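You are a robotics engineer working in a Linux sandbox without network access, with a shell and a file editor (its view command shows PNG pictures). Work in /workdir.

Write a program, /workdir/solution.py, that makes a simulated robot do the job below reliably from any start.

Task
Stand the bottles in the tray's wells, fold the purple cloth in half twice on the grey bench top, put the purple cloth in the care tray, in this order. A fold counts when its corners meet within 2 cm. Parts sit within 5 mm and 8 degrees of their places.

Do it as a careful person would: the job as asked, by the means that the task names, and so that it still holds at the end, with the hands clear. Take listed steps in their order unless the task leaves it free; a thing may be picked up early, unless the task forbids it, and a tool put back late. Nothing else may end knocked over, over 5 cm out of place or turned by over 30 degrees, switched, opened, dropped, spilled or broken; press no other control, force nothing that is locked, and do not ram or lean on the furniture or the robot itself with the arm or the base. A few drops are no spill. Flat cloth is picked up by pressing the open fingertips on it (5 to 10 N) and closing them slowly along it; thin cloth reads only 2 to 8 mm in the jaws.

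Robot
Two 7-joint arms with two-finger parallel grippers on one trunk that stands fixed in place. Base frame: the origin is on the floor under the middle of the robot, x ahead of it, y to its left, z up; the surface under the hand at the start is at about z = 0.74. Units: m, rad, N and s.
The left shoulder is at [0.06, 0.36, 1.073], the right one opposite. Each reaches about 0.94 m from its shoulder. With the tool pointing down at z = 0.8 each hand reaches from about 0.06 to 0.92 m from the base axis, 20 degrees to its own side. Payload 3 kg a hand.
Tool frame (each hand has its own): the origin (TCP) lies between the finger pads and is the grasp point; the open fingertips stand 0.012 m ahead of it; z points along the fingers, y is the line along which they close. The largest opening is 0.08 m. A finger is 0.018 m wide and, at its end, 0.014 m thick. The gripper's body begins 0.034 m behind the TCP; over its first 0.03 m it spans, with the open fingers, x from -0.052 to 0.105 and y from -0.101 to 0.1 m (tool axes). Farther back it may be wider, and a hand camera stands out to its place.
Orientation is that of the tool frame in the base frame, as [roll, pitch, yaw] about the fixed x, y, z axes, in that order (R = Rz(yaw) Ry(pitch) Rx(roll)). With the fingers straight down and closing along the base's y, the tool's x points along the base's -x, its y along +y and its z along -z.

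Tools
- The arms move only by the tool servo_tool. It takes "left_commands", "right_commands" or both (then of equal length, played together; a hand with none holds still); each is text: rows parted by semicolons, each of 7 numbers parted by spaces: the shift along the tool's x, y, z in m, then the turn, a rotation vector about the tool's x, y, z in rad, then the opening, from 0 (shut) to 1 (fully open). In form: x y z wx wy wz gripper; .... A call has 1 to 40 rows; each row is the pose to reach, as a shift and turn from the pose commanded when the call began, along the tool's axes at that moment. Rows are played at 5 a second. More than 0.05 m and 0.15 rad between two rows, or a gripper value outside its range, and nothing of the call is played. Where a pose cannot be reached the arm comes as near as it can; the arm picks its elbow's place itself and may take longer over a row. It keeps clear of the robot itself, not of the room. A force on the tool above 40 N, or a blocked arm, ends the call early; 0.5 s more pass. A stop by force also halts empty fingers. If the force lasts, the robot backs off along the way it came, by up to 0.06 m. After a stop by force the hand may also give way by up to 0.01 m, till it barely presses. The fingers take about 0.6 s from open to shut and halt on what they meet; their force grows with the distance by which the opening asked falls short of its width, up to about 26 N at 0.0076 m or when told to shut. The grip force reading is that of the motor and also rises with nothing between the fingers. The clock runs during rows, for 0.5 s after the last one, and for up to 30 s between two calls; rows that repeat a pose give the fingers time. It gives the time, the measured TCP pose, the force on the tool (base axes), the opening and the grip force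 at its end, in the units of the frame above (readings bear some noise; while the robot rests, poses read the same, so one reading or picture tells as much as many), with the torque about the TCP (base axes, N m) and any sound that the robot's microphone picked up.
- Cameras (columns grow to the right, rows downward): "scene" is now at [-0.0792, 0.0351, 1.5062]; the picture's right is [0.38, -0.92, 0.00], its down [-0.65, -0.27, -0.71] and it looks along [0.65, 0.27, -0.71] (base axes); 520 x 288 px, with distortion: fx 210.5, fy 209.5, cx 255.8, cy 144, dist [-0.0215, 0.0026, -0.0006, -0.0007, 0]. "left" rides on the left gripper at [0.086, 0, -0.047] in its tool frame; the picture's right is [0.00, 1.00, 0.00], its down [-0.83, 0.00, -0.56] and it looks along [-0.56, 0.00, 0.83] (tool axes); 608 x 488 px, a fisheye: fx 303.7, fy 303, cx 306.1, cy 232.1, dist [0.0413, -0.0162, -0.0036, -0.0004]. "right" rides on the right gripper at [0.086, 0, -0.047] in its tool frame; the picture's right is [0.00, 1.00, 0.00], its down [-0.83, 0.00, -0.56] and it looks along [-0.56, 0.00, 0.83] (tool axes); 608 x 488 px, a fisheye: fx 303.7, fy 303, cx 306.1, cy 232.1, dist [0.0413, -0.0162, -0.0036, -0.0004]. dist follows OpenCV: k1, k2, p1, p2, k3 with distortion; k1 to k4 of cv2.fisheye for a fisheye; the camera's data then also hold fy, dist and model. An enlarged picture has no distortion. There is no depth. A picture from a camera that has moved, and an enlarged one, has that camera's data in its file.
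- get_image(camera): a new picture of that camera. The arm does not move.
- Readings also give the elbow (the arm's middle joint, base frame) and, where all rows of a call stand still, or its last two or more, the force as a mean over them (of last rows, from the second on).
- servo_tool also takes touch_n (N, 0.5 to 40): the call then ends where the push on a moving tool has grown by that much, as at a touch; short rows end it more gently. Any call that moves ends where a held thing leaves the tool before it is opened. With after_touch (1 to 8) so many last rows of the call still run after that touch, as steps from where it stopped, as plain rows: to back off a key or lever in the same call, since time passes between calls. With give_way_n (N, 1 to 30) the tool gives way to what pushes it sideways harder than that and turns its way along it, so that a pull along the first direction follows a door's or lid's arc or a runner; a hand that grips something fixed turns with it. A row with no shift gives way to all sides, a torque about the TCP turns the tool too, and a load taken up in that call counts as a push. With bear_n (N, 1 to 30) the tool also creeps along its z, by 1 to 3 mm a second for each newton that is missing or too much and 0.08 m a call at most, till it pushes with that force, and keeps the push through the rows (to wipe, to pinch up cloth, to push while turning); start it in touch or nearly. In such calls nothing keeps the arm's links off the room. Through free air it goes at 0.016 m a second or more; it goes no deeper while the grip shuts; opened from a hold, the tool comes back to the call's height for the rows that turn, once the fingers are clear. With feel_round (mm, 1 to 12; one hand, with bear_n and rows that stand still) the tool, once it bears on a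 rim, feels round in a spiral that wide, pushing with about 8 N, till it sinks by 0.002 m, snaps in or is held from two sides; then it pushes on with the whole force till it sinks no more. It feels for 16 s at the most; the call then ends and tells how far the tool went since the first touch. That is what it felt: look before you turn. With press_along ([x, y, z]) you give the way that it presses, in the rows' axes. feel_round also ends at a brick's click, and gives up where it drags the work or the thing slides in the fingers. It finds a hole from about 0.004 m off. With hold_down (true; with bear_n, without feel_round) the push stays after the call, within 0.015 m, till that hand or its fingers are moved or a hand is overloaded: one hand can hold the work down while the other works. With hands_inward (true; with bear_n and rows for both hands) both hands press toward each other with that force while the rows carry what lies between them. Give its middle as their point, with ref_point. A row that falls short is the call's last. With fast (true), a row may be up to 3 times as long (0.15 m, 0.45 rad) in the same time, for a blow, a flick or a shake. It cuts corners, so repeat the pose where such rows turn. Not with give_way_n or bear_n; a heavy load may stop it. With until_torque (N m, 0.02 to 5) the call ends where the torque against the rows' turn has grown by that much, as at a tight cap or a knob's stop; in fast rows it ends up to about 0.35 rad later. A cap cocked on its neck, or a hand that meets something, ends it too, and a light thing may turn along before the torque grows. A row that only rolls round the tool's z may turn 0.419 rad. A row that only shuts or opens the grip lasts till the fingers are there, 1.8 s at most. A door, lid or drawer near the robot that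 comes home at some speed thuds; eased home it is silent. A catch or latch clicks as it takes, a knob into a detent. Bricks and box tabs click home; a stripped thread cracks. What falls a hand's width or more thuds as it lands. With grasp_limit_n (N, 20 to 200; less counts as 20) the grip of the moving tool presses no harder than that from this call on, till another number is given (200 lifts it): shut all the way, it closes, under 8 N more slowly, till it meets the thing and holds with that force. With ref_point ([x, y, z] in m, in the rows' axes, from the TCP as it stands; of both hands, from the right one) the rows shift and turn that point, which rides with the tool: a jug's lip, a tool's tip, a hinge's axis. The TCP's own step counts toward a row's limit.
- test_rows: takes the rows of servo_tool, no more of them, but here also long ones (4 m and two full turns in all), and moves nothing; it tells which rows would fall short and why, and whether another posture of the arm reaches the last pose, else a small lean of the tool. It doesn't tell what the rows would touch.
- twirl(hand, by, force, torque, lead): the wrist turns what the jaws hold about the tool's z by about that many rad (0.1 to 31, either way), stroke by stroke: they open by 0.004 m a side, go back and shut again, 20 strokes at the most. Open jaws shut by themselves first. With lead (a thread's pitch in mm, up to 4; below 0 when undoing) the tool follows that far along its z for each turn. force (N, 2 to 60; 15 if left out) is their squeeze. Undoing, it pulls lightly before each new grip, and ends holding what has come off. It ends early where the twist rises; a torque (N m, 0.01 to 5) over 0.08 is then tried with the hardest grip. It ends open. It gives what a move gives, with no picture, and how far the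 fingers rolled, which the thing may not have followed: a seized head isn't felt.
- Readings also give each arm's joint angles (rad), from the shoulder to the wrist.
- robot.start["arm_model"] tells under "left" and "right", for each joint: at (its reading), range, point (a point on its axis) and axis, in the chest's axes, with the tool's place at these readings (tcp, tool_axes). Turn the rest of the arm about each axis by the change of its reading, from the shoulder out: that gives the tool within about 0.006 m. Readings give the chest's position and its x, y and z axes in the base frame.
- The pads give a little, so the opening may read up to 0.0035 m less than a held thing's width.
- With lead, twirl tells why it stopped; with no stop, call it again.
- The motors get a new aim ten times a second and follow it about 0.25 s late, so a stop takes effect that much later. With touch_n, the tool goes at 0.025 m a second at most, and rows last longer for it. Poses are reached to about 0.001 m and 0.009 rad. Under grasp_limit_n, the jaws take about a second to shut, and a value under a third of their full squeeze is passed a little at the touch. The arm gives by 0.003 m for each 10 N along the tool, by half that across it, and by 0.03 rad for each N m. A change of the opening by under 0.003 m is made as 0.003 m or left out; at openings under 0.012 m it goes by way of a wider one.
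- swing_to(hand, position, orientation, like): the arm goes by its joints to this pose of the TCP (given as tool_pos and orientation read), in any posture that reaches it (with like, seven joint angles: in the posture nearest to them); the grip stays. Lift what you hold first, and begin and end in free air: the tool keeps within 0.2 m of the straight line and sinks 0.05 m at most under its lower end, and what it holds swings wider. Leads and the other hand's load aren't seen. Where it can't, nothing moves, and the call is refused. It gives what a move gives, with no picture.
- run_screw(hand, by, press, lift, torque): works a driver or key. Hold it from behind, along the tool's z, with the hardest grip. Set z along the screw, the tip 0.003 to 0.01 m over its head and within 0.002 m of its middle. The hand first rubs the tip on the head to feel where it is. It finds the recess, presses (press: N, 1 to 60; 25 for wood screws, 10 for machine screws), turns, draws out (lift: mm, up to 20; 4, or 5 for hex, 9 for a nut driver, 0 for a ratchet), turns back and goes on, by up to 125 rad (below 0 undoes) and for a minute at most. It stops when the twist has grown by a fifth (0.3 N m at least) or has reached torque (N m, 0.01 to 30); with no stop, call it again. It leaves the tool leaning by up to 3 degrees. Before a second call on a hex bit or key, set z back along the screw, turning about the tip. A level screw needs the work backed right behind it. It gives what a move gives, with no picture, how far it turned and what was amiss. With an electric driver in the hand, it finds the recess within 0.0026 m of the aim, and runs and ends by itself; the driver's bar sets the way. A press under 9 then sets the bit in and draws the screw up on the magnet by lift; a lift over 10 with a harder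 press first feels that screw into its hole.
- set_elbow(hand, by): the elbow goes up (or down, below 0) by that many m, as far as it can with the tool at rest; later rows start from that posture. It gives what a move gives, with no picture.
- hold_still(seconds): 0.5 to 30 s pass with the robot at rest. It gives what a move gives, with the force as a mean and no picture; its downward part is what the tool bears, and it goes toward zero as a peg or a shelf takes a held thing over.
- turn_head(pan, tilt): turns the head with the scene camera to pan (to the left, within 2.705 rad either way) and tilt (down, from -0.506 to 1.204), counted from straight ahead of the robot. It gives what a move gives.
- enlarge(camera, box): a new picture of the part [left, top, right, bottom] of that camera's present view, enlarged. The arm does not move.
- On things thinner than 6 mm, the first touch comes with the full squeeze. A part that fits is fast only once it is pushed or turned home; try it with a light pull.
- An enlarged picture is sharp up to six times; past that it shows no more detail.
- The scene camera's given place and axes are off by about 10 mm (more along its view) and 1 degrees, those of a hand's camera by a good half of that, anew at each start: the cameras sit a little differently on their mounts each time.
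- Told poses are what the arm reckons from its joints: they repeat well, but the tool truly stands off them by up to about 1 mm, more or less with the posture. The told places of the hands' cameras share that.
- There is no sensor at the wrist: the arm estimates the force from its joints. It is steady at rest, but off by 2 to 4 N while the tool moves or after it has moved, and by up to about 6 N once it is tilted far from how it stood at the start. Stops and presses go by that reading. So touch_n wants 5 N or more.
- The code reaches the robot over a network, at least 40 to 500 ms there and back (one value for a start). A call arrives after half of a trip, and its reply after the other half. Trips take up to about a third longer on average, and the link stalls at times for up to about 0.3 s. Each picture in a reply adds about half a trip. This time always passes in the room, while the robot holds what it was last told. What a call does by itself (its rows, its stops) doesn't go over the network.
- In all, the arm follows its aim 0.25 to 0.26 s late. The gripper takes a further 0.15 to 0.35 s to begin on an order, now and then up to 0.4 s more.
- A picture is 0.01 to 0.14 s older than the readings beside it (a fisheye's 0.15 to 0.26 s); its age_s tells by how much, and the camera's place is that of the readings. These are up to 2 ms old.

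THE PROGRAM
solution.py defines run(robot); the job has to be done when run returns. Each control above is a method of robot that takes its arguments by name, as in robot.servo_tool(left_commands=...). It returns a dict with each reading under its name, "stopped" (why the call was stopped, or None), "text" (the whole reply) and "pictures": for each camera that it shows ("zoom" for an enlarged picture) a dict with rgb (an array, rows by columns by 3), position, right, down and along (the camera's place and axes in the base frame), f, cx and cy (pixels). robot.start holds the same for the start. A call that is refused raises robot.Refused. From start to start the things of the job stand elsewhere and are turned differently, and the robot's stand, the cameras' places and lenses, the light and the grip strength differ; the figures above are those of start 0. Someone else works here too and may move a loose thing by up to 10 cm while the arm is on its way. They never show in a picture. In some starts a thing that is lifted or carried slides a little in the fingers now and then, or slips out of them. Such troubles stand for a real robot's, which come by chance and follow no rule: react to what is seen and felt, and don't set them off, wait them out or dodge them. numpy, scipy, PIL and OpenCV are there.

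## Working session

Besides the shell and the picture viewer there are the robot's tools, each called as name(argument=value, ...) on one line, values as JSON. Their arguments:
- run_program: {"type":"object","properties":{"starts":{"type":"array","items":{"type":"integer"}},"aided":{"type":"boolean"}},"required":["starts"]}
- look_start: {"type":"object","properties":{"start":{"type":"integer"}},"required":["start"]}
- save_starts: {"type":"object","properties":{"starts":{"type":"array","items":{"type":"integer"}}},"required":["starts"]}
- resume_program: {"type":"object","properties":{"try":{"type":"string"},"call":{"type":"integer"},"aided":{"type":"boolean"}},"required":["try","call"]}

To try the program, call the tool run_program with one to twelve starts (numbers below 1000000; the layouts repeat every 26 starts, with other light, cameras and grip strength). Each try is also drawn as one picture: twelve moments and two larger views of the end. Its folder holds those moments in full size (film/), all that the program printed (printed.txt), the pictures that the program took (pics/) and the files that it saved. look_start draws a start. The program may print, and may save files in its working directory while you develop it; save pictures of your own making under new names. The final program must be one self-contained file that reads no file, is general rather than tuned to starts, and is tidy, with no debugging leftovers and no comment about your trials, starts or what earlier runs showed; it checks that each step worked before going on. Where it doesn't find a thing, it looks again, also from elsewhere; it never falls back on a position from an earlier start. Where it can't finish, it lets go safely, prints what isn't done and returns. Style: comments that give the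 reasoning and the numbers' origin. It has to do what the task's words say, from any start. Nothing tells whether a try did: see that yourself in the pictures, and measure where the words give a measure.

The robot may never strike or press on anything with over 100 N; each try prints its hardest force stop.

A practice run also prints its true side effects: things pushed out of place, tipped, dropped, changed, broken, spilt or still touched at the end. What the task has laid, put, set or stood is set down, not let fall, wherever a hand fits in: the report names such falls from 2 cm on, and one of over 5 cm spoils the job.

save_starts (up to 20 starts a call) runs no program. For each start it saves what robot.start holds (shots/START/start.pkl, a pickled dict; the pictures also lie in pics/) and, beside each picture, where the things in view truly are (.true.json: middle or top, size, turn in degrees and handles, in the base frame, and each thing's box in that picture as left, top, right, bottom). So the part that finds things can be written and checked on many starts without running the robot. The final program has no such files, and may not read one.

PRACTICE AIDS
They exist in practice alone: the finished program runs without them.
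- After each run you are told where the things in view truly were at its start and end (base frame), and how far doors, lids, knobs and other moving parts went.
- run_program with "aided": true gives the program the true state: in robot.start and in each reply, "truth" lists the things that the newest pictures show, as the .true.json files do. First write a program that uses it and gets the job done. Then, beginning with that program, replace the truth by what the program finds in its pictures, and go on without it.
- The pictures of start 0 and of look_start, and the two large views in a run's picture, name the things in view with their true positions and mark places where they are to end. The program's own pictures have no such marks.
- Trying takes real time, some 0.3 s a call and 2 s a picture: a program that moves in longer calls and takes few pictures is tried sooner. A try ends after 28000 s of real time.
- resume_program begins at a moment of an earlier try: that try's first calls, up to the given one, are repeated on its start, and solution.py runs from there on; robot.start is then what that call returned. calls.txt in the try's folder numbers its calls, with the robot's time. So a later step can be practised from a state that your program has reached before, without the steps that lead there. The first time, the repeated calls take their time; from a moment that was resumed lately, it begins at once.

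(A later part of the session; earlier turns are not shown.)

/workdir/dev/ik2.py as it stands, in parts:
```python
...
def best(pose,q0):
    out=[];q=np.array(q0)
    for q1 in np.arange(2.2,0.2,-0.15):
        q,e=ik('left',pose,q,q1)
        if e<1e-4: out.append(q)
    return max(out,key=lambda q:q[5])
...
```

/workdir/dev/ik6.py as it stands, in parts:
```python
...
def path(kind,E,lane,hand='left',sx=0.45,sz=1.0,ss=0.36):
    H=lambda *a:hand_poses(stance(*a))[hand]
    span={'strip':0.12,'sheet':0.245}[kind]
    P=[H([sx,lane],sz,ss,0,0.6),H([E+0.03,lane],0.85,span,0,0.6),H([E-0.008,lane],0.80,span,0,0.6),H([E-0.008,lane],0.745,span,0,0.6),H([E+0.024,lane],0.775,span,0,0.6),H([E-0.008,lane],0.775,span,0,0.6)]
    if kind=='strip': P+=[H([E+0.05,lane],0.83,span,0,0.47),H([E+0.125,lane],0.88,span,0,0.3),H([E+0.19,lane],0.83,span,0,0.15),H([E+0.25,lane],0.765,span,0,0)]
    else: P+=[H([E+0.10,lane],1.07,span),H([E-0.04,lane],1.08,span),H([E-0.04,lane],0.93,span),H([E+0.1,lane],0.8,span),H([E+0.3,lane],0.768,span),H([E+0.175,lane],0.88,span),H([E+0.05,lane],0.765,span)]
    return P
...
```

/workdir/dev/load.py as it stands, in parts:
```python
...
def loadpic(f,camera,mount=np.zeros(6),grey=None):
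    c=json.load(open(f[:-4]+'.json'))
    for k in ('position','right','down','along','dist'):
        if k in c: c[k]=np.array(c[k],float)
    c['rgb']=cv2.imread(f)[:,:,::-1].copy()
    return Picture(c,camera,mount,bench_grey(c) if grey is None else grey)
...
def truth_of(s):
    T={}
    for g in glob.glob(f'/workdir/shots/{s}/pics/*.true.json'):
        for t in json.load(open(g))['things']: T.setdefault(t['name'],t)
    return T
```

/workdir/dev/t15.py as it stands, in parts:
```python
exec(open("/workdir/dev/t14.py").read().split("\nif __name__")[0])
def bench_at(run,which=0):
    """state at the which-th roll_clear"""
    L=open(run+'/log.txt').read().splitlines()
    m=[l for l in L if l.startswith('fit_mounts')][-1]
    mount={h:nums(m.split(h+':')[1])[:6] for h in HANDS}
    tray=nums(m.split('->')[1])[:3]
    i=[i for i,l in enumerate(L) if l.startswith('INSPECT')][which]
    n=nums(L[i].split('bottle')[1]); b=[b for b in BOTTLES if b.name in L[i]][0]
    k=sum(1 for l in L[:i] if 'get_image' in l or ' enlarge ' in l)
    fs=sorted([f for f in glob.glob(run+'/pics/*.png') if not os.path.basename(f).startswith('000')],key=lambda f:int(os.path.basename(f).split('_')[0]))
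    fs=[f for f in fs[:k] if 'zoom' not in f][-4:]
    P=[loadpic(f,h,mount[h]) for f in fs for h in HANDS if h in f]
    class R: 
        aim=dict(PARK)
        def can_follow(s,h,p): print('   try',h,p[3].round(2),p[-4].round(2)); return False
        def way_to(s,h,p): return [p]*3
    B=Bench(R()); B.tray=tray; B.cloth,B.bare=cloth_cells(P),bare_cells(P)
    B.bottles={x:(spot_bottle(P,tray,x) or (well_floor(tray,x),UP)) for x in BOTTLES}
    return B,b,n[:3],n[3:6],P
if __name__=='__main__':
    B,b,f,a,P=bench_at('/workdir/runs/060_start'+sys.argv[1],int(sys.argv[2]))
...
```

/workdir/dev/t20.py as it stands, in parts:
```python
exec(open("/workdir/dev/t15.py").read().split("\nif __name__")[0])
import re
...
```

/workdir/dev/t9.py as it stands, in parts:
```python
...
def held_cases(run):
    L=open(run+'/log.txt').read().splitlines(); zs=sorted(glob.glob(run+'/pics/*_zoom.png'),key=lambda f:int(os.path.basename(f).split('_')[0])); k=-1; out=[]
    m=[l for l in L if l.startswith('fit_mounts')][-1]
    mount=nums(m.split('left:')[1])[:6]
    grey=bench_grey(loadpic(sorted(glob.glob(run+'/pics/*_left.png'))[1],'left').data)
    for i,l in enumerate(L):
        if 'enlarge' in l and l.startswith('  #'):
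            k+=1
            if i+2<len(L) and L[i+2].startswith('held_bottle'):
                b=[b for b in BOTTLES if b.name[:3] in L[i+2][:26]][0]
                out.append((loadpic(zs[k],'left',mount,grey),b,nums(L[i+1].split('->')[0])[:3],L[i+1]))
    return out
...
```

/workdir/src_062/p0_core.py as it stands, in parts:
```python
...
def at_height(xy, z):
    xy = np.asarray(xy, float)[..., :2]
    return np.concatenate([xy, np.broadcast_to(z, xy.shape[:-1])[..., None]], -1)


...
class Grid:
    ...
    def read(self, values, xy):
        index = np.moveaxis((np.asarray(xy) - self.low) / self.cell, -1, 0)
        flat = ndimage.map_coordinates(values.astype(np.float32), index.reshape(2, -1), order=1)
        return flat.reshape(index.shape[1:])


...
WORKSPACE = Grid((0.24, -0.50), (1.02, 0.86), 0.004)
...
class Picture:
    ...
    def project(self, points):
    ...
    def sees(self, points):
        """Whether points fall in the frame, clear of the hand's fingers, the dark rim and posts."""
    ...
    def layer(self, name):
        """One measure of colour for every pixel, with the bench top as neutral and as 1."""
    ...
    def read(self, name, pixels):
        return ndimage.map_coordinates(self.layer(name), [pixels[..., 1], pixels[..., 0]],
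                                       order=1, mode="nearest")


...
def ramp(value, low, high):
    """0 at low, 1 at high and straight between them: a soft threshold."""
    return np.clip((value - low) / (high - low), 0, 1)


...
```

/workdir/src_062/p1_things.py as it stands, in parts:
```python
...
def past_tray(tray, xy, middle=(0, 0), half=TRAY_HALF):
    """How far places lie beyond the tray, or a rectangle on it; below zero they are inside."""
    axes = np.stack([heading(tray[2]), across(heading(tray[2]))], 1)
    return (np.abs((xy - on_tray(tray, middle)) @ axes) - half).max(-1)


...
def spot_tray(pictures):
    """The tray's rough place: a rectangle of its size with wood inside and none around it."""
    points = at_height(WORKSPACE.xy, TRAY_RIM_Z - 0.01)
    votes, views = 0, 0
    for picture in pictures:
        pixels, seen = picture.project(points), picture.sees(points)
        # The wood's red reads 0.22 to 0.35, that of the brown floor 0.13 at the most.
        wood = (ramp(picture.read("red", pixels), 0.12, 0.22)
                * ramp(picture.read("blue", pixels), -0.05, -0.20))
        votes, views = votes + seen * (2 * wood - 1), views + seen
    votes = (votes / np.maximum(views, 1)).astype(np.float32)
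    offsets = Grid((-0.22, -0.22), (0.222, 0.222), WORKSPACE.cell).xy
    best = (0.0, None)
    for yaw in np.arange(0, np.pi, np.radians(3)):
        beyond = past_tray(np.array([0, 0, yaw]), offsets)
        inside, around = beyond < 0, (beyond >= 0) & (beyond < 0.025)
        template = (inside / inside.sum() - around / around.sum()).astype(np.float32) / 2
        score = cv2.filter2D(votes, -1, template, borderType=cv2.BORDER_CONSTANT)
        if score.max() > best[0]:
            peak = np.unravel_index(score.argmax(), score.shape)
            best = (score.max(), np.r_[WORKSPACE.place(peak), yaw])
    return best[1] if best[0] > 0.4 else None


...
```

run_program(starts=[100,101,102,103,104,105,106,107,108,109,110,111])

```text
start 100: the program ran to its end; ended at 996 s after 439 calls; force stops 0; side effects: none; picture: runs/062_start100/film.png
truly, at the start (base frame, m): care tray middle [0.672, 0.44, 0.755], turned 10.0 degrees; polish bottle middle [0.783, -0.156, 0.795], turned -136.0 degrees; cleaner bottle middle [0.86, -0.039, 0.789], turned 19.0 degrees; oil bottle middle [0.783, -0.073, 0.783], turned 70.0 degrees; purple cloth middle [0.657, 0.085, 0.757], its own corners [[0.558, 0.098, 0.747], [0.584, 0.026, 0.744], [0.706, 0.096, 0.755], [0.64, 0.175, 0.741]], 23% lying open; tray top [0.677, 0.412, 0.745], turned 10.0 degrees; red plug middle [0.581, -0.225, 0.746], turned -90.0 degrees; red plug middle [0.581, -0.265, 0.746], turned -90.0 degrees; red lead middle [0.681, -0.245, 0.743]; yellow plug middle [0.581, -0.31, 0.746], turned -90.0 degrees; yellow lead middle [0.68, -0.33, 0.743]; yellow plug middle [0.581, -0.35, 0.746], turned -90.0 degrees; tape tray middle [0.32, 0.624, 0.757], turned 0.0 degrees
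truly, at the end (base frame, m): care tray middle [0.671, 0.44, 0.755], turned 10.0 degrees; polish bottle middle [0.585, 0.536, 0.8], turned -141.0 degrees; cleaner bottle middle [0.654, 0.547, 0.794], turned -5.0 degrees; oil bottle middle [0.723, 0.561, 0.788], turned 80.0 degrees; purple cloth middle [0.679, 0.411, 0.749], its own corners [[0.625, 0.327, 0.75], [0.623, 0.332, 0.755], [0.62, 0.331, 0.754], [0.626, 0.333, 0.749]], 26% lying open; grey bench top top [0.799, -0.467, 0.74], turned -90.0 degrees; tray top [0.676, 0.412, 0.745], turned 10.0 degrees; tape tray middle [0.32, 0.624, 0.757], turned 0.0 degrees; orange lead middle [0.56, -0.56, 0.743]; orange plug middle [0.54, -0.46, 0.746], turned -180.0 degrees; tape case middle [0.15, 0.631, 0.774], turned 6.0 degrees; orange plug middle [0.58, -0.46, 0.746], turned -180.0 degrees; blue plug middle [0.581, -0.72, 0.746], turned -90.0 degrees; folded teal t-shirt middle [0.236, 0.809, 0.771], turned 1.0 degrees; blue plug middle [0.581, -0.76, 0.746], turned -90.0 degrees
Setback: the cleaner bottle is not where it was seen
Setback: the cleaner bottle is not where it was seen
Setback: the tray is nowhere to be seen
Done.

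start 101: the program ran to its end; ended at 540 s after 269 calls; force stops 0; side effects: none; picture: runs/062_start101/film.png
truly, at the start (base frame, m): care tray middle [0.602, 0.398, 0.755], turned 105.0 degrees; polish bottle middle [0.535, -0.075, 0.795], turned -149.0 degrees; cleaner bottle middle [0.467, -0.114, 0.789], turned 21.0 degrees; oil bottle middle [0.818, -0.013, 0.783], turned 14.0 degrees; purple cloth middle [0.612, 0.162, 0.757], its own corners [[0.527, 0.186, 0.741], [0.528, 0.103, 0.747], [0.638, 0.182, 0.776], [0.568, 0.241, 0.741]], 23% lying open; tray top [0.629, 0.405, 0.745], turned 105.0 degrees; red plug middle [0.481, -0.175, 0.746], turned -90.0 degrees; red lead middle [0.581, -0.195, 0.743]; red plug middle [0.481, -0.215, 0.746], turned -90.0 degrees; yellow plug middle [0.481, -0.26, 0.746], turned -90.0 degrees; yellow lead middle [0.58, -0.28, 0.743]; yellow plug middle [0.481, -0.3, 0.746], turned -90.0 degrees
truly, at the end (base frame, m): care tray middle [0.602, 0.398, 0.755], turned 105.0 degrees; polish bottle middle [0.513, 0.304, 0.8], turned -149.0 degrees; cleaner bottle middle [0.493, 0.373, 0.794], turned -8.0 degrees; oil bottle middle [0.477, 0.439, 0.788], turned -44.0 degrees; purple cloth middle [0.631, 0.409, 0.749], its own corners [[0.717, 0.359, 0.747], [0.71, 0.355, 0.748], [0.712, 0.354, 0.752], [0.721, 0.361, 0.746]], 26% lying open; grey bench top top [0.699, -0.417, 0.74], turned -90.0 degrees; tray top [0.629, 0.405, 0.745], turned 105.0 degrees; orange lead middle [0.46, -0.51, 0.743]; blue plug middle [0.481, -0.67, 0.746], turned -90.0 degrees; blue plug middle [0.481, -0.71, 0.746], turned -90.0 degrees; orange plug middle [0.44, -0.411, 0.746], turned 180.0 degrees; orange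 plug middle [0.48, -0.411, 0.746], turned -180.0 degrees; green plug middle [0.481, -0.755, 0.746], turned -90.0 degrees; tape tray middle [0.22, 0.674, 0.757], turned 0.0 degrees; modular synthesizer middle [0.62, -0.485, 0.772], turned -90.0 degrees; blue lead middle [0.58, -0.69, 0.743]
Setback: the tray is nowhere to be seen
Done.

start 102: the program ran to its end; ended at 679 s after 318 calls; force stops 0; side effects: none; picture: runs/062_start102/film.png
truly, at the start (base frame, m): care tray middle [0.607, 0.404, 0.755], turned 108.0 degrees; polish bottle middle [0.494, -0.088, 0.795], turned 94.0 degrees; cleaner bottle middle [0.657, -0.049, 0.789], turned -62.0 degrees; oil bottle middle [0.753, -0.1, 0.783], turned 136.0 degrees; purple cloth middle [0.64, 0.088, 0.757], its own corners [[0.568, 0.135, 0.741], [0.578, 0.024, 0.741], [0.731, 0.119, 0.746], [0.619, 0.188, 0.741]], 26% lying open; grey bench top top [0.749, -0.417, 0.74], turned -90.0 degrees; tray top [0.634, 0.413, 0.745], turned 108.0 degrees; red plug middle [0.531, -0.175, 0.746], turned -90.0 degrees; red lead middle [0.631, -0.195, 0.743]; red plug middle [0.531, -0.215, 0.746], turned -90.0 degrees; yellow plug middle [0.531, -0.26, 0.746], turned -90.0 degrees; yellow lead middle [0.63, -0.28, 0.743]; tape tray middle [0.27, 0.674, 0.757], turned 0.0 degrees; yellow plug middle [0.531, -0.3, 0.746], turned -90.0 degrees
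truly, at the end (base frame, m): care tray middle [0.607, 0.404, 0.755], turned 108.0 degrees; polish bottle middle [0.523, 0.306, 0.8], turned 99.0 degrees; cleaner bottle middle [0.502, 0.374, 0.794], turned -82.0 degrees; oil bottle middle [0.479, 0.441, 0.788], turned 134.0 degrees; purple cloth middle [0.636, 0.415, 0.75], its own corners [[0.725, 0.368, 0.746], [0.72, 0.366, 0.749], [0.722, 0.362, 0.748], [0.715, 0.367, 0.747]], 26% lying open; grey bench top top [0.749, -0.417, 0.74], turned -90.0 degrees; tray top [0.634, 0.413, 0.745], turned 108.0 degrees; orange lead middle [0.51, -0.51, 0.743]; tape tray middle [0.27, 0.674, 0.757], turned 0.0 degrees; blue plug middle [0.531, -0.67, 0.746], turned -90.0 degrees; blue plug middle [0.531, -0.71, 0.746], turned -90.0 degrees; orange plug middle [0.49, -0.41, 0.746], turned -180.0 degrees; orange plug middle [0.53, -0.41, 0.746], turned -180.0 degrees; green plug middle [0.531, -0.755, 0.746], turned -90.0 degrees; green plug middle [0.531, -0.795, 0.746], turned -90.0 degrees; modular synthesizer middle [0.67, -0.485, 0.772], turned -90.0 degrees
Setback: the tray is nowhere to be seen
Done.

start 103: the program ran to its end; ended at 513 s after 229 calls; force stops 0; side effects: none; picture: runs/062_start103/film.png
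truly, at the start (base frame, m): care tray middle [0.624, 0.49, 0.755], turned -178.0 degrees; polish bottle middle [0.464, -0.1, 0.795], turned 101.0 degrees; cleaner bottle middle [0.705, -0.025, 0.789], turned 141.0 degrees; oil bottle middle [0.373, -0.042, 0.783], turned 106.0 degrees; purple cloth middle [0.592, 0.118, 0.758], its own corners [[0.494, 0.071, 0.743], [0.572, 0.037, 0.741], [0.63, 0.15, 0.741], [0.591, 0.226, 0.741]], 29% lying open; tray top [0.623, 0.518, 0.745], turned -178.0 degrees; red plug middle [0.431, -0.225, 0.746], turned -90.0 degrees; red lead middle [0.531, -0.245, 0.743]; red plug middle [0.431, -0.265, 0.746], turned -90.0 degrees; yellow plug middle [0.431, -0.31, 0.746], turned -90.0 degrees; yellow lead middle [0.53, -0.33, 0.743]; yellow plug middle [0.431, -0.35, 0.746], turned -90.0 degrees
truly, at the end (base frame, m): care tray middle [0.624, 0.49, 0.755], turned -178.0 degrees; polish bottle middle [0.696, 0.382, 0.8], turned 105.0 degrees; cleaner bottle middle [0.623, 0.381, 0.794], turned 140.0 degrees; oil bottle middle [0.555, 0.379, 0.788], turned 103.0 degrees; purple cloth middle [0.627, 0.522, 0.751], its own corners [[0.558, 0.588, 0.748], [0.556, 0.582, 0.752], [0.554, 0.589, 0.746], [0.555, 0.587, 0.747]], 26% lying open; tray top [0.623, 0.518, 0.745], turned -178.0 degrees; orange lead middle [0.41, -0.56, 0.743]; orange plug middle [0.39, -0.46, 0.746], turned -180.0 degrees; orange plug middle [0.43, -0.46, 0.746], turned -180.0 degrees; modular synthesizer middle [0.57, -0.535, 0.772], turned -90.0 degrees; blue plug middle [0.431, -0.72, 0.746], turned -90.0 degrees; blue plug middle [0.431, -0.76, 0.746], turned -90.0 degrees; blue lead middle [0.53, -0.74, 0.743]; tape tray middle [0.17, 0.624, 0.757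], turned 0.0 degrees; green plug middle [0.431, -0.805, 0.746], turned -90.0 degrees; yellow plug middle [0.431, -0.35, 0.746], turned -90.0 degrees
Done.

start 104: the program ran to its end; ended at 564 s after 244 calls; force stops 0; side effects: none; picture: runs/062_start104/film.png
truly, at the start (base frame, m): care tray middle [0.67, 0.457, 0.755], turned 95.0 degrees; polish bottle middle [0.634, -0.049, 0.795], turned 98.0 degrees; cleaner bottle middle [0.615, 0.041, 0.789], turned 89.0 degrees; oil bottle middle [0.692, -0.035, 0.783], turned 64.0 degrees; purple cloth middle [0.588, 0.246, 0.758], its own corners [[0.495, 0.262, 0.741], [0.497, 0.189, 0.747], [0.644, 0.268, 0.743], [0.565, 0.347, 0.771]], 23% lying open; tray top [0.698, 0.46, 0.745], turned 95.0 degrees; red plug middle [0.481, -0.125, 0.746], turned -90.0 degrees; red plug middle [0.481, -0.165, 0.746], turned -90.0 degrees; red lead middle [0.581, -0.145, 0.743]; yellow plug middle [0.481, -0.21, 0.746], turned -90.0 degrees; yellow plug middle [0.481, -0.25, 0.746], turned -90.0 degrees; yellow lead middle [0.58, -0.23, 0.743]; orange plug middle [0.48, -0.36, 0.746], turned -180.0 degrees; orange plug middle [0.44, -0.36, 0.746], turned -180.0 degrees
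truly, at the end (base frame, m): care tray middle [0.671, 0.457, 0.755], turned 95.0 degrees; polish bottle middle [0.566, 0.378, 0.8], turned 101.0 degrees; cleaner bottle middle [0.56, 0.451, 0.794], turned 49.0 degrees; oil bottle middle [0.557, 0.518, 0.788], turned 22.0 degrees; purple cloth middle [0.699, 0.464, 0.748], its own corners [[0.771, 0.396, 0.748], [0.768, 0.395, 0.749], [0.77, 0.397, 0.753], [0.772, 0.395, 0.746]], 26% lying open; tray top [0.699, 0.459, 0.745], turned 95.0 degrees; blue plug middle [0.481, -0.62, 0.746], turned -90.0 degrees; blue plug middle [0.481, -0.66, 0.746], turned -90.0 degrees; orange lead middle [0.46, -0.46, 0.743]; green plug middle [0.481, -0.705, 0.746], turned -90.0 degrees; green plug middle [0.481, -0.745, 0.746], turned -90.0 degrees; blue lead middle [0.58, -0.64, 0.743]; teal block middle [0.435, -0.83, 0.77], turned -90.0 degrees; tape tray middle [0.22, 0.724, 0.757], turned 0.0 degrees; orange plug middle [0.44, -0.36, 0.746], turned -180.0 degrees; modular synthesizer middle [0.62, -0.435, 0.772], turned -90.0 degrees
Done.

start 105: the program ran to its end; ended at 496 s after 237 calls; force stops 0; side effects: none; picture: runs/062_start105/film.png
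truly, at the start (base frame, m): care tray middle [0.689, 0.408, 0.755], turned 97.0 degrees; polish bottle middle [0.607, -0.142, 0.795], turned 56.0 degrees; cleaner bottle middle [0.737, -0.103, 0.789], turned 100.0 degrees; oil bottle middle [0.544, 0.225, 0.783], turned 33.0 degrees; purple cloth middle [0.702, 0.105, 0.758], its own corners [[0.623, 0.108, 0.741], [0.658, 0.025, 0.744], [0.735, 0.132, 0.77], [0.624, 0.167, 0.741]], 24% lying open; tray top [0.717, 0.412, 0.745], turned 97.0 degrees; red plug middle [0.531, -0.225, 0.746], turned -90.0 degrees; red plug middle [0.531, -0.265, 0.746], turned -90.0 degrees; yellow plug middle [0.531, -0.31, 0.746], turned -90.0 degrees
truly, at the end (base frame, m): care tray middle [0.689, 0.408, 0.755], turned 97.0 degrees; polish bottle middle [0.589, 0.328, 0.8], turned 49.0 degrees; cleaner bottle middle [0.579, 0.399, 0.794], turned 59.0 degrees; oil bottle middle [0.572, 0.465, 0.788], turned -31.0 degrees; purple cloth middle [0.725, 0.411, 0.749], its own corners [[0.801, 0.346, 0.746], [0.791, 0.344, 0.748], [0.796, 0.345, 0.753], [0.802, 0.347, 0.746]], 26% lying open; tray top [0.717, 0.412, 0.745], turned 97.0 degrees; orange lead middle [0.51, -0.56, 0.743]; tape tray middle [0.27, 0.624, 0.757], turned 0.0 degrees; orange plug middle [0.49, -0.461, 0.746], turned 180.0 degrees; orange plug middle [0.53, -0.461, 0.746], turned -180.0 degrees; blue plug middle [0.531, -0.72, 0.746], turned -90.0 degrees; blue plug middle [0.531, -0.76, 0.746], turned -90.0 degrees; modular synthesizer middle [0.67, -0.535, 0.772], turned -90.0 degrees; green plug middle [0.531, -0.805, 0.746], turned -90.0 degrees; yellow plug middle [0.531, -0.35, 0.746], turned -90.0 degrees
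Done.

start 106: the program ran to its end; ended at 1244 s after 563 calls; force stops 0; side effects: none; picture: runs/062_start106/film.png
truly, at the start (base frame, m): care tray middle [0.577, 0.421, 0.755], turned -127.0 degrees; polish bottle middle [0.745, 0.028, 0.795], turned 178.0 degrees; cleaner bottle middle [0.469, 0.166, 0.789], turned -61.0 degrees; oil bottle middle [0.515, -0.054, 0.783], turned 144.0 degrees; purple cloth middle [0.554, 0.091, 0.754], its own corners [[0.443, 0.091, 0.741], [0.485, 0.016, 0.741], [0.594, 0.081, 0.743], [0.6, 0.169, 0.741]], 27% lying open; grey bench top top [0.649, -0.467, 0.74], turned -90.0 degrees; tray top [0.555, 0.438, 0.745], turned -127.0 degrees; red plug middle [0.431, -0.225, 0.746], turned -90.0 degrees; red lead middle [0.531, -0.245, 0.743]; red plug middle [0.431, -0.265, 0.746], turned -90.0 degrees; yellow plug middle [0.431, -0.31, 0.746], turned -90.0 degrees; yellow lead middle [0.53, -0.33, 0.743]; yellow plug middle [0.431, -0.35, 0.746], turned -90.0 degrees
truly, at the end (base frame, m): care tray middle [0.577, 0.421, 0.755], turned -127.0 degrees; polish bottle middle [0.707, 0.409, 0.8], turned -175.0 degrees; cleaner bottle middle [0.663, 0.351, 0.794], turned -48.0 degrees; oil bottle middle [0.622, 0.296, 0.788], turned 145.0 degrees; purple cloth middle [0.555, 0.437, 0.749], its own corners [[0.457, 0.428, 0.753], [0.46, 0.428, 0.746], [0.458, 0.424, 0.76], [0.457, 0.428, 0.756]], 26% lying open; grey bench top top [0.649, -0.467, 0.74], turned -90.0 degrees; tray top [0.555, 0.438, 0.745], turned -127.0 degrees; orange lead middle [0.41, -0.56, 0.743]; orange plug middle [0.39, -0.46, 0.746], turned -180.0 degrees; orange plug middle [0.43, -0.46, 0.746], turned -180.0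 degrees; modular synthesizer middle [0.57, -0.535, 0.772], turned -90.0 degrees; blue plug middle [0.431, -0.72, 0.746], turned -90.0 degrees; blue plug middle [0.431, -0.76, 0.746], turned -90.0 degrees; blue lead middle [0.53, -0.74, 0.743]; tape tray middle [0.17, 0.624, 0.757], turned 0.0 degrees; green plug middle [0.431, -0.805, 0.746], turned -90.0 degrees
Setback: the tray is nowhere to be seen
Setback: stopped in row 2 (left hand): the held thing left the tool; the commanded pose is now the measured one
Setback: the tray is nowhere to be seen
Done.

start 107: the program ran to its end; ended at 653 s after 308 calls; force stops 0; side effects: none; picture: runs/062_start107/film.png
truly, at the start (base frame, m): care tray middle [0.746, 0.313, 0.755], turned 87.0 degrees; polish bottle middle [0.476, -0.16, 0.795], turned 118.0 degrees; cleaner bottle middle [0.638, -0.03, 0.789], turned -16.0 degrees; oil bottle middle [0.704, -0.005, 0.783], turned 14.0 degrees; purple cloth middle [0.55, 0.069, 0.756], its own corners [[0.444, 0.05, 0.741], [0.5, -0.019, 0.741], [0.631, 0.099, 0.741], [0.512, 0.186, 0.742]], 27% lying open; tray top [0.774, 0.311, 0.745], turned 87.0 degrees; red lead middle [0.581, -0.245, 0.743]; red plug middle [0.481, -0.225, 0.746], turned -90.0 degrees; red plug middle [0.481, -0.265, 0.746], turned -90.0 degrees; yellow lead middle [0.58, -0.33, 0.743]; yellow plug middle [0.481, -0.31, 0.746], turned -90.0 degrees; yellow plug middle [0.481, -0.35, 0.746], turned -90.0 degrees; orange plug middle [0.48, -0.461, 0.746], turned -180.0 degrees; orange plug middle [0.44, -0.461, 0.746], turned 180.0 degrees; modular synthesizer middle [0.62, -0.535, 0.772], turned -90.0 degrees
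truly, at the end (base frame, m): care tray middle [0.746, 0.313, 0.755], turned 87.0 degrees; polish bottle middle [0.632, 0.25, 0.8], turned 124.0 degrees; cleaner bottle middle [0.635, 0.322, 0.794], turned 26.0 degrees; oil bottle middle [0.64, 0.389, 0.788], turned -34.0 degrees; purple cloth middle [0.781, 0.304, 0.749], its own corners [[0.849, 0.23, 0.749], [0.854, 0.233, 0.746], [0.846, 0.228, 0.755], [0.835, 0.233, 0.75]], 26% lying open; grey bench top top [0.699, -0.467, 0.74], turned -90.0 degrees; tray top [0.774, 0.311, 0.745], turned 87.0 degrees; orange lead middle [0.46, -0.56, 0.743]; orange plug middle [0.44, -0.461, 0.746], turned 180.0 degrees; orange plug middle [0.48, -0.461, 0.746], turned -180.0 degrees; blue plug middle [0.481, -0.72, 0.746], turned -90.0 degrees; tape tray middle [0.22, 0.624, 0.757], turned 0.0 degrees; modular synthesizer middle [0.62, -0.535, 0.772], turned -90.0 degrees; blue plug middle [0.481, -0.76, 0.746], turned -90.0 degrees; green plug middle [0.481, -0.805, 0.746], turned -90.0 degrees; yellow plug middle [0.481, -0.35, 0.746], turned -90.0 degrees
Setback: the tray is nowhere to be seen
Done.

start 108: the program ran to its end; ended at 1662 s after 669 calls; force stops 0; side effects: none; picture: runs/062_start108/film.png
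truly, at the start (base frame, m): care tray middle [0.582, 0.48, 0.755], turned 46.0 degrees; polish bottle middle [0.729, -0.016, 0.795], turned -20.0 degrees; cleaner bottle middle [0.568, -0.066, 0.789], turned -22.0 degrees; oil bottle middle [0.543, -0.001, 0.783], turned -48.0 degrees; purple cloth middle [0.604, 0.191, 0.754], its own corners [[0.493, 0.191, 0.741], [0.535, 0.116, 0.741], [0.644, 0.181, 0.743], [0.65, 0.269, 0.741]], 27% lying open; tray top [0.602, 0.46, 0.745], turned 46.0 degrees; red plug middle [0.481, -0.125, 0.746], turned -90.0 degrees; red lead middle [0.581, -0.145, 0.743]; red plug middle [0.481, -0.165, 0.746], turned -90.0 degrees; yellow plug middle [0.481, -0.21, 0.746], turned -90.0 degrees; yellow lead middle [0.58, -0.23, 0.743]; yellow plug middle [0.481, -0.25, 0.746], turned -90.0 degrees
truly, at the end (base frame, m): care tray middle [0.582, 0.48, 0.755], turned 46.0 degrees; polish bottle middle [0.456, 0.507, 0.8], turned -27.0 degrees; cleaner bottle middle [0.506, 0.56, 0.794], turned -4.0 degrees; oil bottle middle [0.554, 0.608, 0.788], turned -19.0 degrees; purple cloth middle [0.607, 0.453, 0.749], its own corners [[0.607, 0.358, 0.754], [0.616, 0.354, 0.748], [0.609, 0.354, 0.747], [0.608, 0.356, 0.754]], 27% lying open; grey bench top top [0.699, -0.367, 0.74], turned -90.0 degrees; tray top [0.602, 0.46, 0.745], turned 46.0 degrees; blue plug middle [0.481, -0.62, 0.746], turned -90.0 degrees; blue plug middle [0.481, -0.66, 0.746], turned -90.0 degrees; orange lead middle [0.46, -0.46, 0.743]; green plug middle [0.481, -0.705, 0.746], turned -90.0 degrees; green plug middle [0.481, -0.745, 0.746], turned -90.0 degrees; blue lead middle [0.58, -0.64, 0.743]; teal block middle [0.435, -0.83, 0.77], turned -90.0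 degrees; tape tray middle [0.22, 0.724, 0.757], turned 0.0 degrees; orange plug middle [0.44, -0.361, 0.746], turned 180.0 degrees
Setback: stopped in row 4 (left hand): the held thing left the tool; the commanded pose is now the measured one
Setback: the tray is nowhere to be seen
Done.

start 109: the program ran to its end; ended at 860 s after 360 calls; force stops 0; side effects: none; picture: runs/062_start109/film.png
truly, at the start (base frame, m): care tray middle [0.691, 0.418, 0.755], turned 179.0 degrees; polish bottle middle [0.51, -0.094, 0.795], turned -2.0 degrees; cleaner bottle middle [0.626, -0.078, 0.789], turned 59.0 degrees; oil bottle middle [0.633, -0.198, 0.783], turned -94.0 degrees; purple cloth middle [0.642, 0.095, 0.756], its own corners [[0.538, 0.106, 0.741], [0.573, 0.031, 0.752], [0.677, 0.106, 0.77], [0.603, 0.176, 0.741]], 24% lying open; grey bench top top [0.699, -0.467, 0.74], turned -90.0 degrees; tray top [0.691, 0.446, 0.745], turned 179.0 degrees; red plug middle [0.481, -0.225, 0.746], turned -90.0 degrees; red plug middle [0.481, -0.265, 0.746], turned -90.0 degrees; red lead middle [0.581, -0.245, 0.743]; yellow plug middle [0.481, -0.31, 0.746], turned -90.0 degrees
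truly, at the end (base frame, m): care tray middle [0.691, 0.418, 0.755], turned 179.0 degrees; polish bottle middle [0.757, 0.307, 0.8], turned -7.0 degrees; cleaner bottle middle [0.686, 0.309, 0.794], turned 58.0 degrees; oil bottle middle [0.617, 0.309, 0.788], turned -100.0 degrees; purple cloth middle [0.691, 0.445, 0.75], its own corners [[0.627, 0.51, 0.75], [0.62, 0.512, 0.746], [0.622, 0.514, 0.755], [0.626, 0.513, 0.755]], 25% lying open; grey bench top top [0.699, -0.467, 0.74], turned -90.0 degrees; tray top [0.691, 0.446, 0.745], turned 179.0 degrees; orange lead middle [0.46, -0.56, 0.743]; orange plug middle [0.44, -0.461, 0.746], turned 180.0 degrees; orange plug middle [0.48, -0.461, 0.746], turned -180.0 degrees; blue plug middle [0.481, -0.72, 0.746], turned -90.0 degrees; tape tray middle [0.22, 0.624, 0.757], turned 0.0 degrees; modular synthesizer middle [0.62, -0.535, 0.772], turned -90.0 degrees; blue plug middle [0.481, -0.76, 0.746], turned -90.0 degrees; green plug middle [0.481, -0.805, 0.746], turned -90.0 degrees; yellow plug middle [0.481, -0.35, 0.746], turned -90.0 degrees
Setback: it found no way there; nothing moved
Setback: the tray is nowhere to be seen
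Done.

start 110: the program ran to its end; ended at 597 s after 299 calls; force stops 0; side effects: none; picture: runs/062_start110/film.png
truly, at the start (base frame, m): care tray middle [0.784, 0.435, 0.755], turned 153.0 degrees; polish bottle middle [0.553, 0.057, 0.795], turned 112.0 degrees; cleaner bottle middle [0.704, -0.103, 0.789], turned 104.0 degrees; oil bottle middle [0.666, 0.043, 0.783], turned -44.0 degrees; purple cloth middle [0.728, 0.154, 0.756], its own corners [[0.64, 0.201, 0.741], [0.653, 0.111, 0.741], [0.801, 0.113, 0.741], [0.731, 0.246, 0.744]], 27% lying open; tray top [0.797, 0.46, 0.745], turned 153.0 degrees; red plug middle [0.581, -0.175, 0.746], turned -90.0 degrees; red lead middle [0.681, -0.195, 0.743]; red plug middle [0.581, -0.215, 0.746], turned -90.0 degrees; yellow plug middle [0.581, -0.26, 0.746], turned -90.0 degrees; yellow lead middle [0.68, -0.28, 0.743]; yellow plug middle [0.581, -0.3, 0.746], turned -90.0 degrees; orange plug middle [0.58, -0.41, 0.746], turned -180.0 degrees
truly, at the end (base frame, m): care tray middle [0.784, 0.435, 0.755], turned 153.0 degrees; polish bottle middle [0.795, 0.305, 0.8], turned 105.0 degrees; cleaner bottle middle [0.731, 0.339, 0.794], turned 104.0 degrees; oil bottle middle [0.67, 0.369, 0.788], turned -60.0 degrees; purple cloth middle [0.811, 0.468, 0.748], its own corners [[0.77, 0.557, 0.747], [0.768, 0.556, 0.746], [0.761, 0.554, 0.747], [0.762, 0.554, 0.746]], 27% lying open; grey bench top top [0.799, -0.417, 0.74], turned -90.0 degrees; tray top [0.797, 0.46, 0.745], turned 153.0 degrees; tape tray middle [0.32, 0.674, 0.757], turned 0.0 degrees; orange lead middle [0.56, -0.51, 0.743]; blue plug middle [0.581, -0.67, 0.746], turned -90.0 degrees; orange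 plug middle [0.54, -0.41, 0.746], turned -180.0 degrees; blue plug middle [0.581, -0.71, 0.746], turned -90.0 degrees; tape case middle [0.15, 0.681, 0.774], turned 6.0 degrees; orange plug middle [0.58, -0.41, 0.746], turned -180.0 degrees; green plug middle [0.581, -0.755, 0.746], turned -90.0 degrees
Setback: the tray is nowhere to be seen
Done.

start 111: the program ran to its end; ended at 591 s after 292 calls; force stops 0; side effects: none; picture: runs/062_start111/film.png
truly, at the start (base frame, m): care tray middle [0.669, 0.377, 0.755], turned 121.0 degrees; polish bottle middle [0.595, -0.158, 0.795], turned -15.0 degrees; cleaner bottle middle [0.803, -0.143, 0.789], turned 26.0 degrees; oil bottle middle [0.812, 0.0, 0.783], turned -47.0 degrees; purple cloth middle [0.624, 0.105, 0.756], its own corners [[0.548, 0.161, 0.741], [0.537, 0.069, 0.743], [0.671, 0.06, 0.741], [0.64, 0.199, 0.75]], 28% lying open; tray top [0.693, 0.392, 0.745], turned 121.0 degrees; red plug middle [0.531, -0.225, 0.746], turned -90.0 degrees; red plug middle [0.531, -0.265, 0.746], turned -90.0 degrees; red lead middle [0.631, -0.245, 0.743]; yellow plug middle [0.531, -0.31, 0.746], turned -90.0 degrees; yellow plug middle [0.531, -0.35, 0.746], turned -90.0 degrees; yellow lead middle [0.63, -0.33, 0.743]; orange plug middle [0.53, -0.46, 0.746], turned -180.0 degrees; orange plug middle [0.49, -0.46, 0.746], turned -180.0 degrees; tape tray middle [0.27, 0.624, 0.757], turned 0.0 degrees
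truly, at the end (base frame, m): care tray middle [0.669, 0.377, 0.755], turned 121.0 degrees; polish bottle middle [0.608, 0.263, 0.8], turned -15.0 degrees; cleaner bottle middle [0.571, 0.325, 0.794], turned 10.0 degrees; oil bottle middle [0.536, 0.383, 0.788], turned -53.0 degrees; purple cloth middle [0.699, 0.392, 0.748], its own corners [[0.793, 0.37, 0.752], [0.79, 0.37, 0.756], [0.795, 0.368, 0.746], [0.794, 0.369, 0.75]], 26% lying open; grey bench top top [0.749, -0.467, 0.74], turned -90.0 degrees; tray top [0.693, 0.392, 0.745], turned 121.0 degrees; orange lead middle [0.51, -0.56, 0.743]; tape tray middle [0.27, 0.624, 0.757], turned 0.0 degrees; orange plug middle [0.49, -0.46, 0.746], turned -180.0 degrees; orange plug middle [0.53, -0.46, 0.746], turned -180.0 degrees; blue plug middle [0.531, -0.72, 0.746], turned -90.0 degrees; blue plug middle [0.531, -0.76, 0.746], turned -90.0 degrees; modular synthesizer middle [0.67, -0.535, 0.772], turned -90.0 degrees; green plug middle [0.531, -0.805, 0.746], turned -90.0 degrees; yellow plug middle [0.531, -0.35, 0.746], turned -90.0 degrees
Done.
```

```bash
cd /workdir; cat > dev/t21.py <<'EOF'
exec(open("/workdir/dev/t15.py").read().split("\nif __name__")[0])
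def pics(run): return sorted(glob.glob(run+'/pics/*.png'),key=lambda f:int(os.path.basename(f).split('_')[0]))
if __name__=='__main__':
  src2=open('/workdir/src/p1_things.py').read().replace('return best[1] if best[0] > 0.4 else None','return best'); exec(src2)
  for run in sorted(glob.glob('/workdir/runs/062*')):
    F=pics(run); L=[f for f in F if f.endswith('left.png')]; grey=loadpic(L[1],'left').grey
    print(run[-8:],[(os.path.basename(f)[:3],round(float(spot_tray([loadpic(f,'left',grey=grey)])[0]),2)) for f in [L[3]]+L[-4:]])
EOF
python3 dev/t21.py
```

```text
start100 [('009', 0.51), ('472', 0.26), ('475', 0.27), ('478', 0.37), ('481', 0.35)]
start101 [('009', 0.72), ('292', 0.26), ('295', 0.25), ('298', 0.38), ('301', 0.45)]
start102 [('009', 0.74), ('345', 0.26), ('348', 0.25), ('352', 0.43), ('355', 0.53)]
start103 [('009', 0.78), ('125', 0.74), ('128', 0.77), ('248', 0.72), ('264', 0.45)]
start104 [('009', 0.63), ('133', 0.64), ('136', 0.62), ('266', 0.65), ('282', 0.28)]
start105 [('009', 0.8), ('129', 0.81), ('132', 0.7), ('256', 0.74), ('273', 0.43)]
start106 [('009', 0.58), ('602', 0.27), ('605', 0.25), ('608', 0.31), ('611', 0.36)]
start107 [('009', 0.71), ('333', 0.36), ('337', 0.53), ('340', 0.49), ('343', 0.49)]
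start108 [('009', 0.53), ('713', 0.25), ('716', 0.17), ('719', 0.36), ('722', 0.41)]
start109 [('009', 0.62), ('392', 0.28), ('395', 0.31), ('398', 0.32), ('401', 0.32)]
start110 [('009', 0.72), ('323', 0.25), ('327', 0.44), ('330', 0.35), ('333', 0.3)]
start111 [('009', 0.75), ('146', 0.66), ('149', 0.59), ('314', 0.73), ('331', 0.41)]
```

```bash
cd /workdir && cat > dev/t22.py <<'EOF'
exec(open("/workdir/dev/t21.py").read().split("\nif __name__")[0])
ims=[];ims2=[]
for s,k in ((100,3),(108,3),(106,3),(105,3)):
    run=f'/workdir/runs/062_start{s}'
    F=pics(run); L=[f for f in F if f.endswith('left.png')]; grey=loadpic(L[0],'left').grey
    print(L[:5],[loadpic(f,'left').grey for f in L[:4]])
    grey=loadpic(L[1],'left').grey
    p=loadpic(L[k],'left',grey=grey)
    wood=ramp(p.layer('red'),0.12,0.22)*ramp(p.layer('blue'),-0.05,-0.2)
    ims.append(cv2.resize(p.data['rgb'][...,::-1],(456,366))); ims2.append(cv2.resize(np.dstack([255*ramp(p.layer('blue'),-0.05,-0.2),255*wood,255*ramp(p.layer('red'),0.12,0.22)]).astype(np.uint8),(456,366)))
cv2.imwrite('/workdir/tmp/m.png',np.vstack([np.hstack(ims),np.hstack(ims2)]))
EOF
python3 dev/t22.py | cut -c1-50,230-
```

```text
['/workdir/runs/062_start100/pics/000_left.png', '_left.png'] [array([130., 116., 102.]), array([142., 127., 112.]), array([133., 120., 106.]), array([130., 117., 103.])]
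['/workdir/runs/062_start108/pics/000_left.png', '_left.png'] [array([116., 105.,  94.]), array([121., 110.,  99.]), array([126., 115., 103.]), array([132., 120., 107.])]
['/workdir/runs/062_start106/pics/000_left.png', '_left.png'] [array([147., 138., 122.]), array([125., 117., 104.]), array([133.5, 125. , 110. ]), array([131., 123., 108.])]
['/workdir/runs/062_start105/pics/000_left.png', '_left.png'] [array([139., 143., 136.]), array([141., 145., 138.]), array([132., 135., 128.]), array([132., 135., 128.])]
```

View /workdir/tmp/m.png

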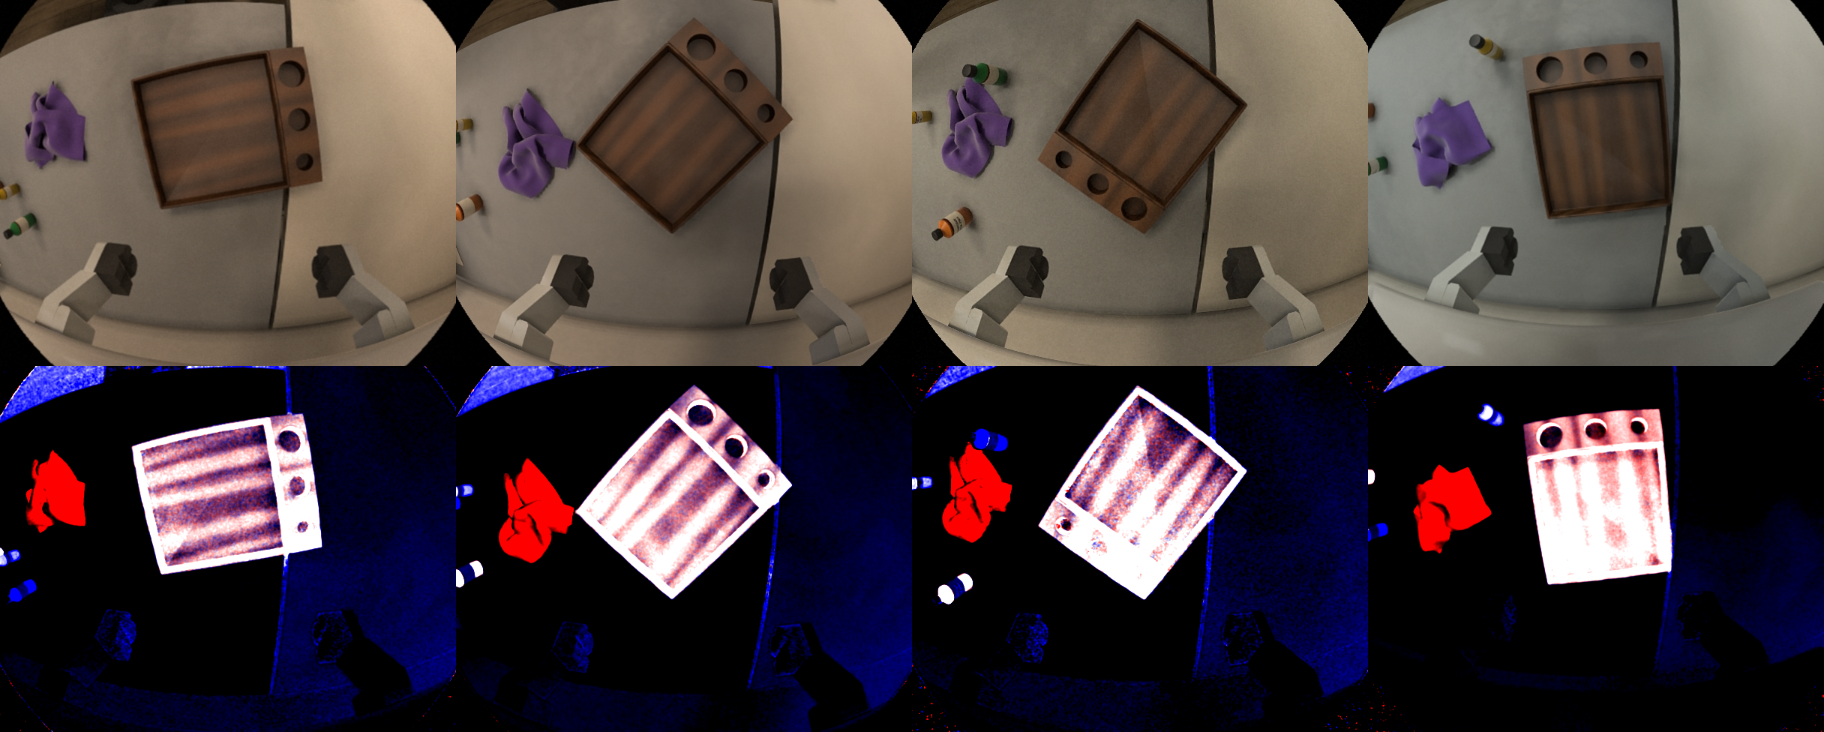

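```bash
cd /workdir && cat > dev/t23.py <<'EOF'
exec(open("/workdir/dev/t21.py").read().split("\nif __name__")[0])
import matplotlib; matplotlib.use('Agg'); import matplotlib.pyplot as plt
EOF
python3 -c "import matplotlib" 2>&1; cat > dev/t23.py <<'EOF'
exec(open("/workdir/dev/t21.py").read().split("\nif __name__")[0])
H={k:[] for k in ('top','over','floor','rest')}
for run in sorted(glob.glob('/workdir/runs/06[12]*')):
    s=int(run.split('start')[1]); T=truth_of(s%26); t=T['care tray']; tray=np.r_[t['centre'][:2],np.radians(t['yaw'])]
    F=[f for f in pics(run) if '/000_' not in f and 'zoom' not in f and 'scene' not in f][:5]; grey={}
    for i,f in enumerate(F):
        h='left' if 'left' in f else 'right'; p=loadpic(f,h,grey=grey.get(h)); grey[h]=p.grey
        P=at_height(WORKSPACE.xy,0.76); px=p.project(P); seen=p.sees(P); b=past_tray(tray,WORKSPACE.xy)
        V=np.stack([p.read(n,px) for n in ('red','blue','light')],-1)
        H['top' if i==4 else 'over'].append(V[seen&(b<-0.015)][::5]); H['floor'].append(V[seen&(P[...,0]<0.28)&(np.abs(P[...,1])<0.4)][::3]); H['rest'].append(V[seen&(b>0.03)&(P[...,0]>0.47)&(P[...,1]>0.3)][::20])
im=np.zeros((500,500,3),np.float32)
for k,c in (('top',(0,0,1)),('over',(0,1,0)),('floor',(1,0,0)),('rest',(.5,.5,.5))):
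    A=np.concatenate(H[k]); print(k,len(A)); print(np.percentile(np.c_[A,A[:,0]+0.4*A[:,1]],[1,5,25,50,75,95,99],axis=0).T.round(2))
    h=np.histogram2d(A[:,1],A[:,0],bins=100,range=[[-0.7,0.3],[-0.3,0.7]])[0]; h=np.sqrt(h/np.percentile(h[h>0],97)).clip(0,1)
    im+=cv2.resize(h,(500,500),interpolation=0)[...,None]*c
im[350]=im[:,150]=1
cv2.imwrite('/workdir/tmp/m.png',(255*im.clip(0,1)).astype(np.uint8))
EOF
python3 dev/t23.py
```

```text
Traceback (most recent call last):
  File "<string>", line 1, in <module>
    import matplotlib
ModuleNotFoundError: No module named 'matplotlib'
top 13892
[[ 0.11  0.15  0.21  0.25  0.29  0.35  0.45]
 [-0.49 -0.34 -0.25 -0.19 -0.15 -0.09 -0.06]
 [ 0.15  0.27  0.41  0.47  0.55  0.69  0.77]
 [ 0.08  0.11  0.15  0.17  0.19  0.22  0.26]]
over 51549
[[ 0.27  0.29  0.33  0.35  0.37  0.45  0.57]
 [-0.64 -0.5  -0.4  -0.36 -0.32 -0.27 -0.22]
 [ 0.13  0.21  0.33  0.39  0.45  0.53  0.58]
 [ 0.15  0.17  0.2   0.21  0.22  0.25  0.34]]
floor 27903
[[-0.01  0.    0.09  0.11  0.12  0.15  0.17]
 [-0.35 -0.31 -0.2  -0.17 -0.14 -0.    0.02]
 [ 0.23  0.27  0.39  0.48  0.56  0.66  0.73]
 [-0.03 -0.01  0.02  0.04  0.05  0.06  0.07]]
rest 58008
[[-0.01  0.    0.02  0.03  0.05  0.06  0.07]
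 [-0.12 -0.1  -0.08 -0.07 -0.04 -0.01  0.01]
 [ 0.54  0.68  0.85  0.98  1.13  1.4   1.64]
 [-0.02 -0.01  0.    0.01  0.01  0.03  0.04]]
```

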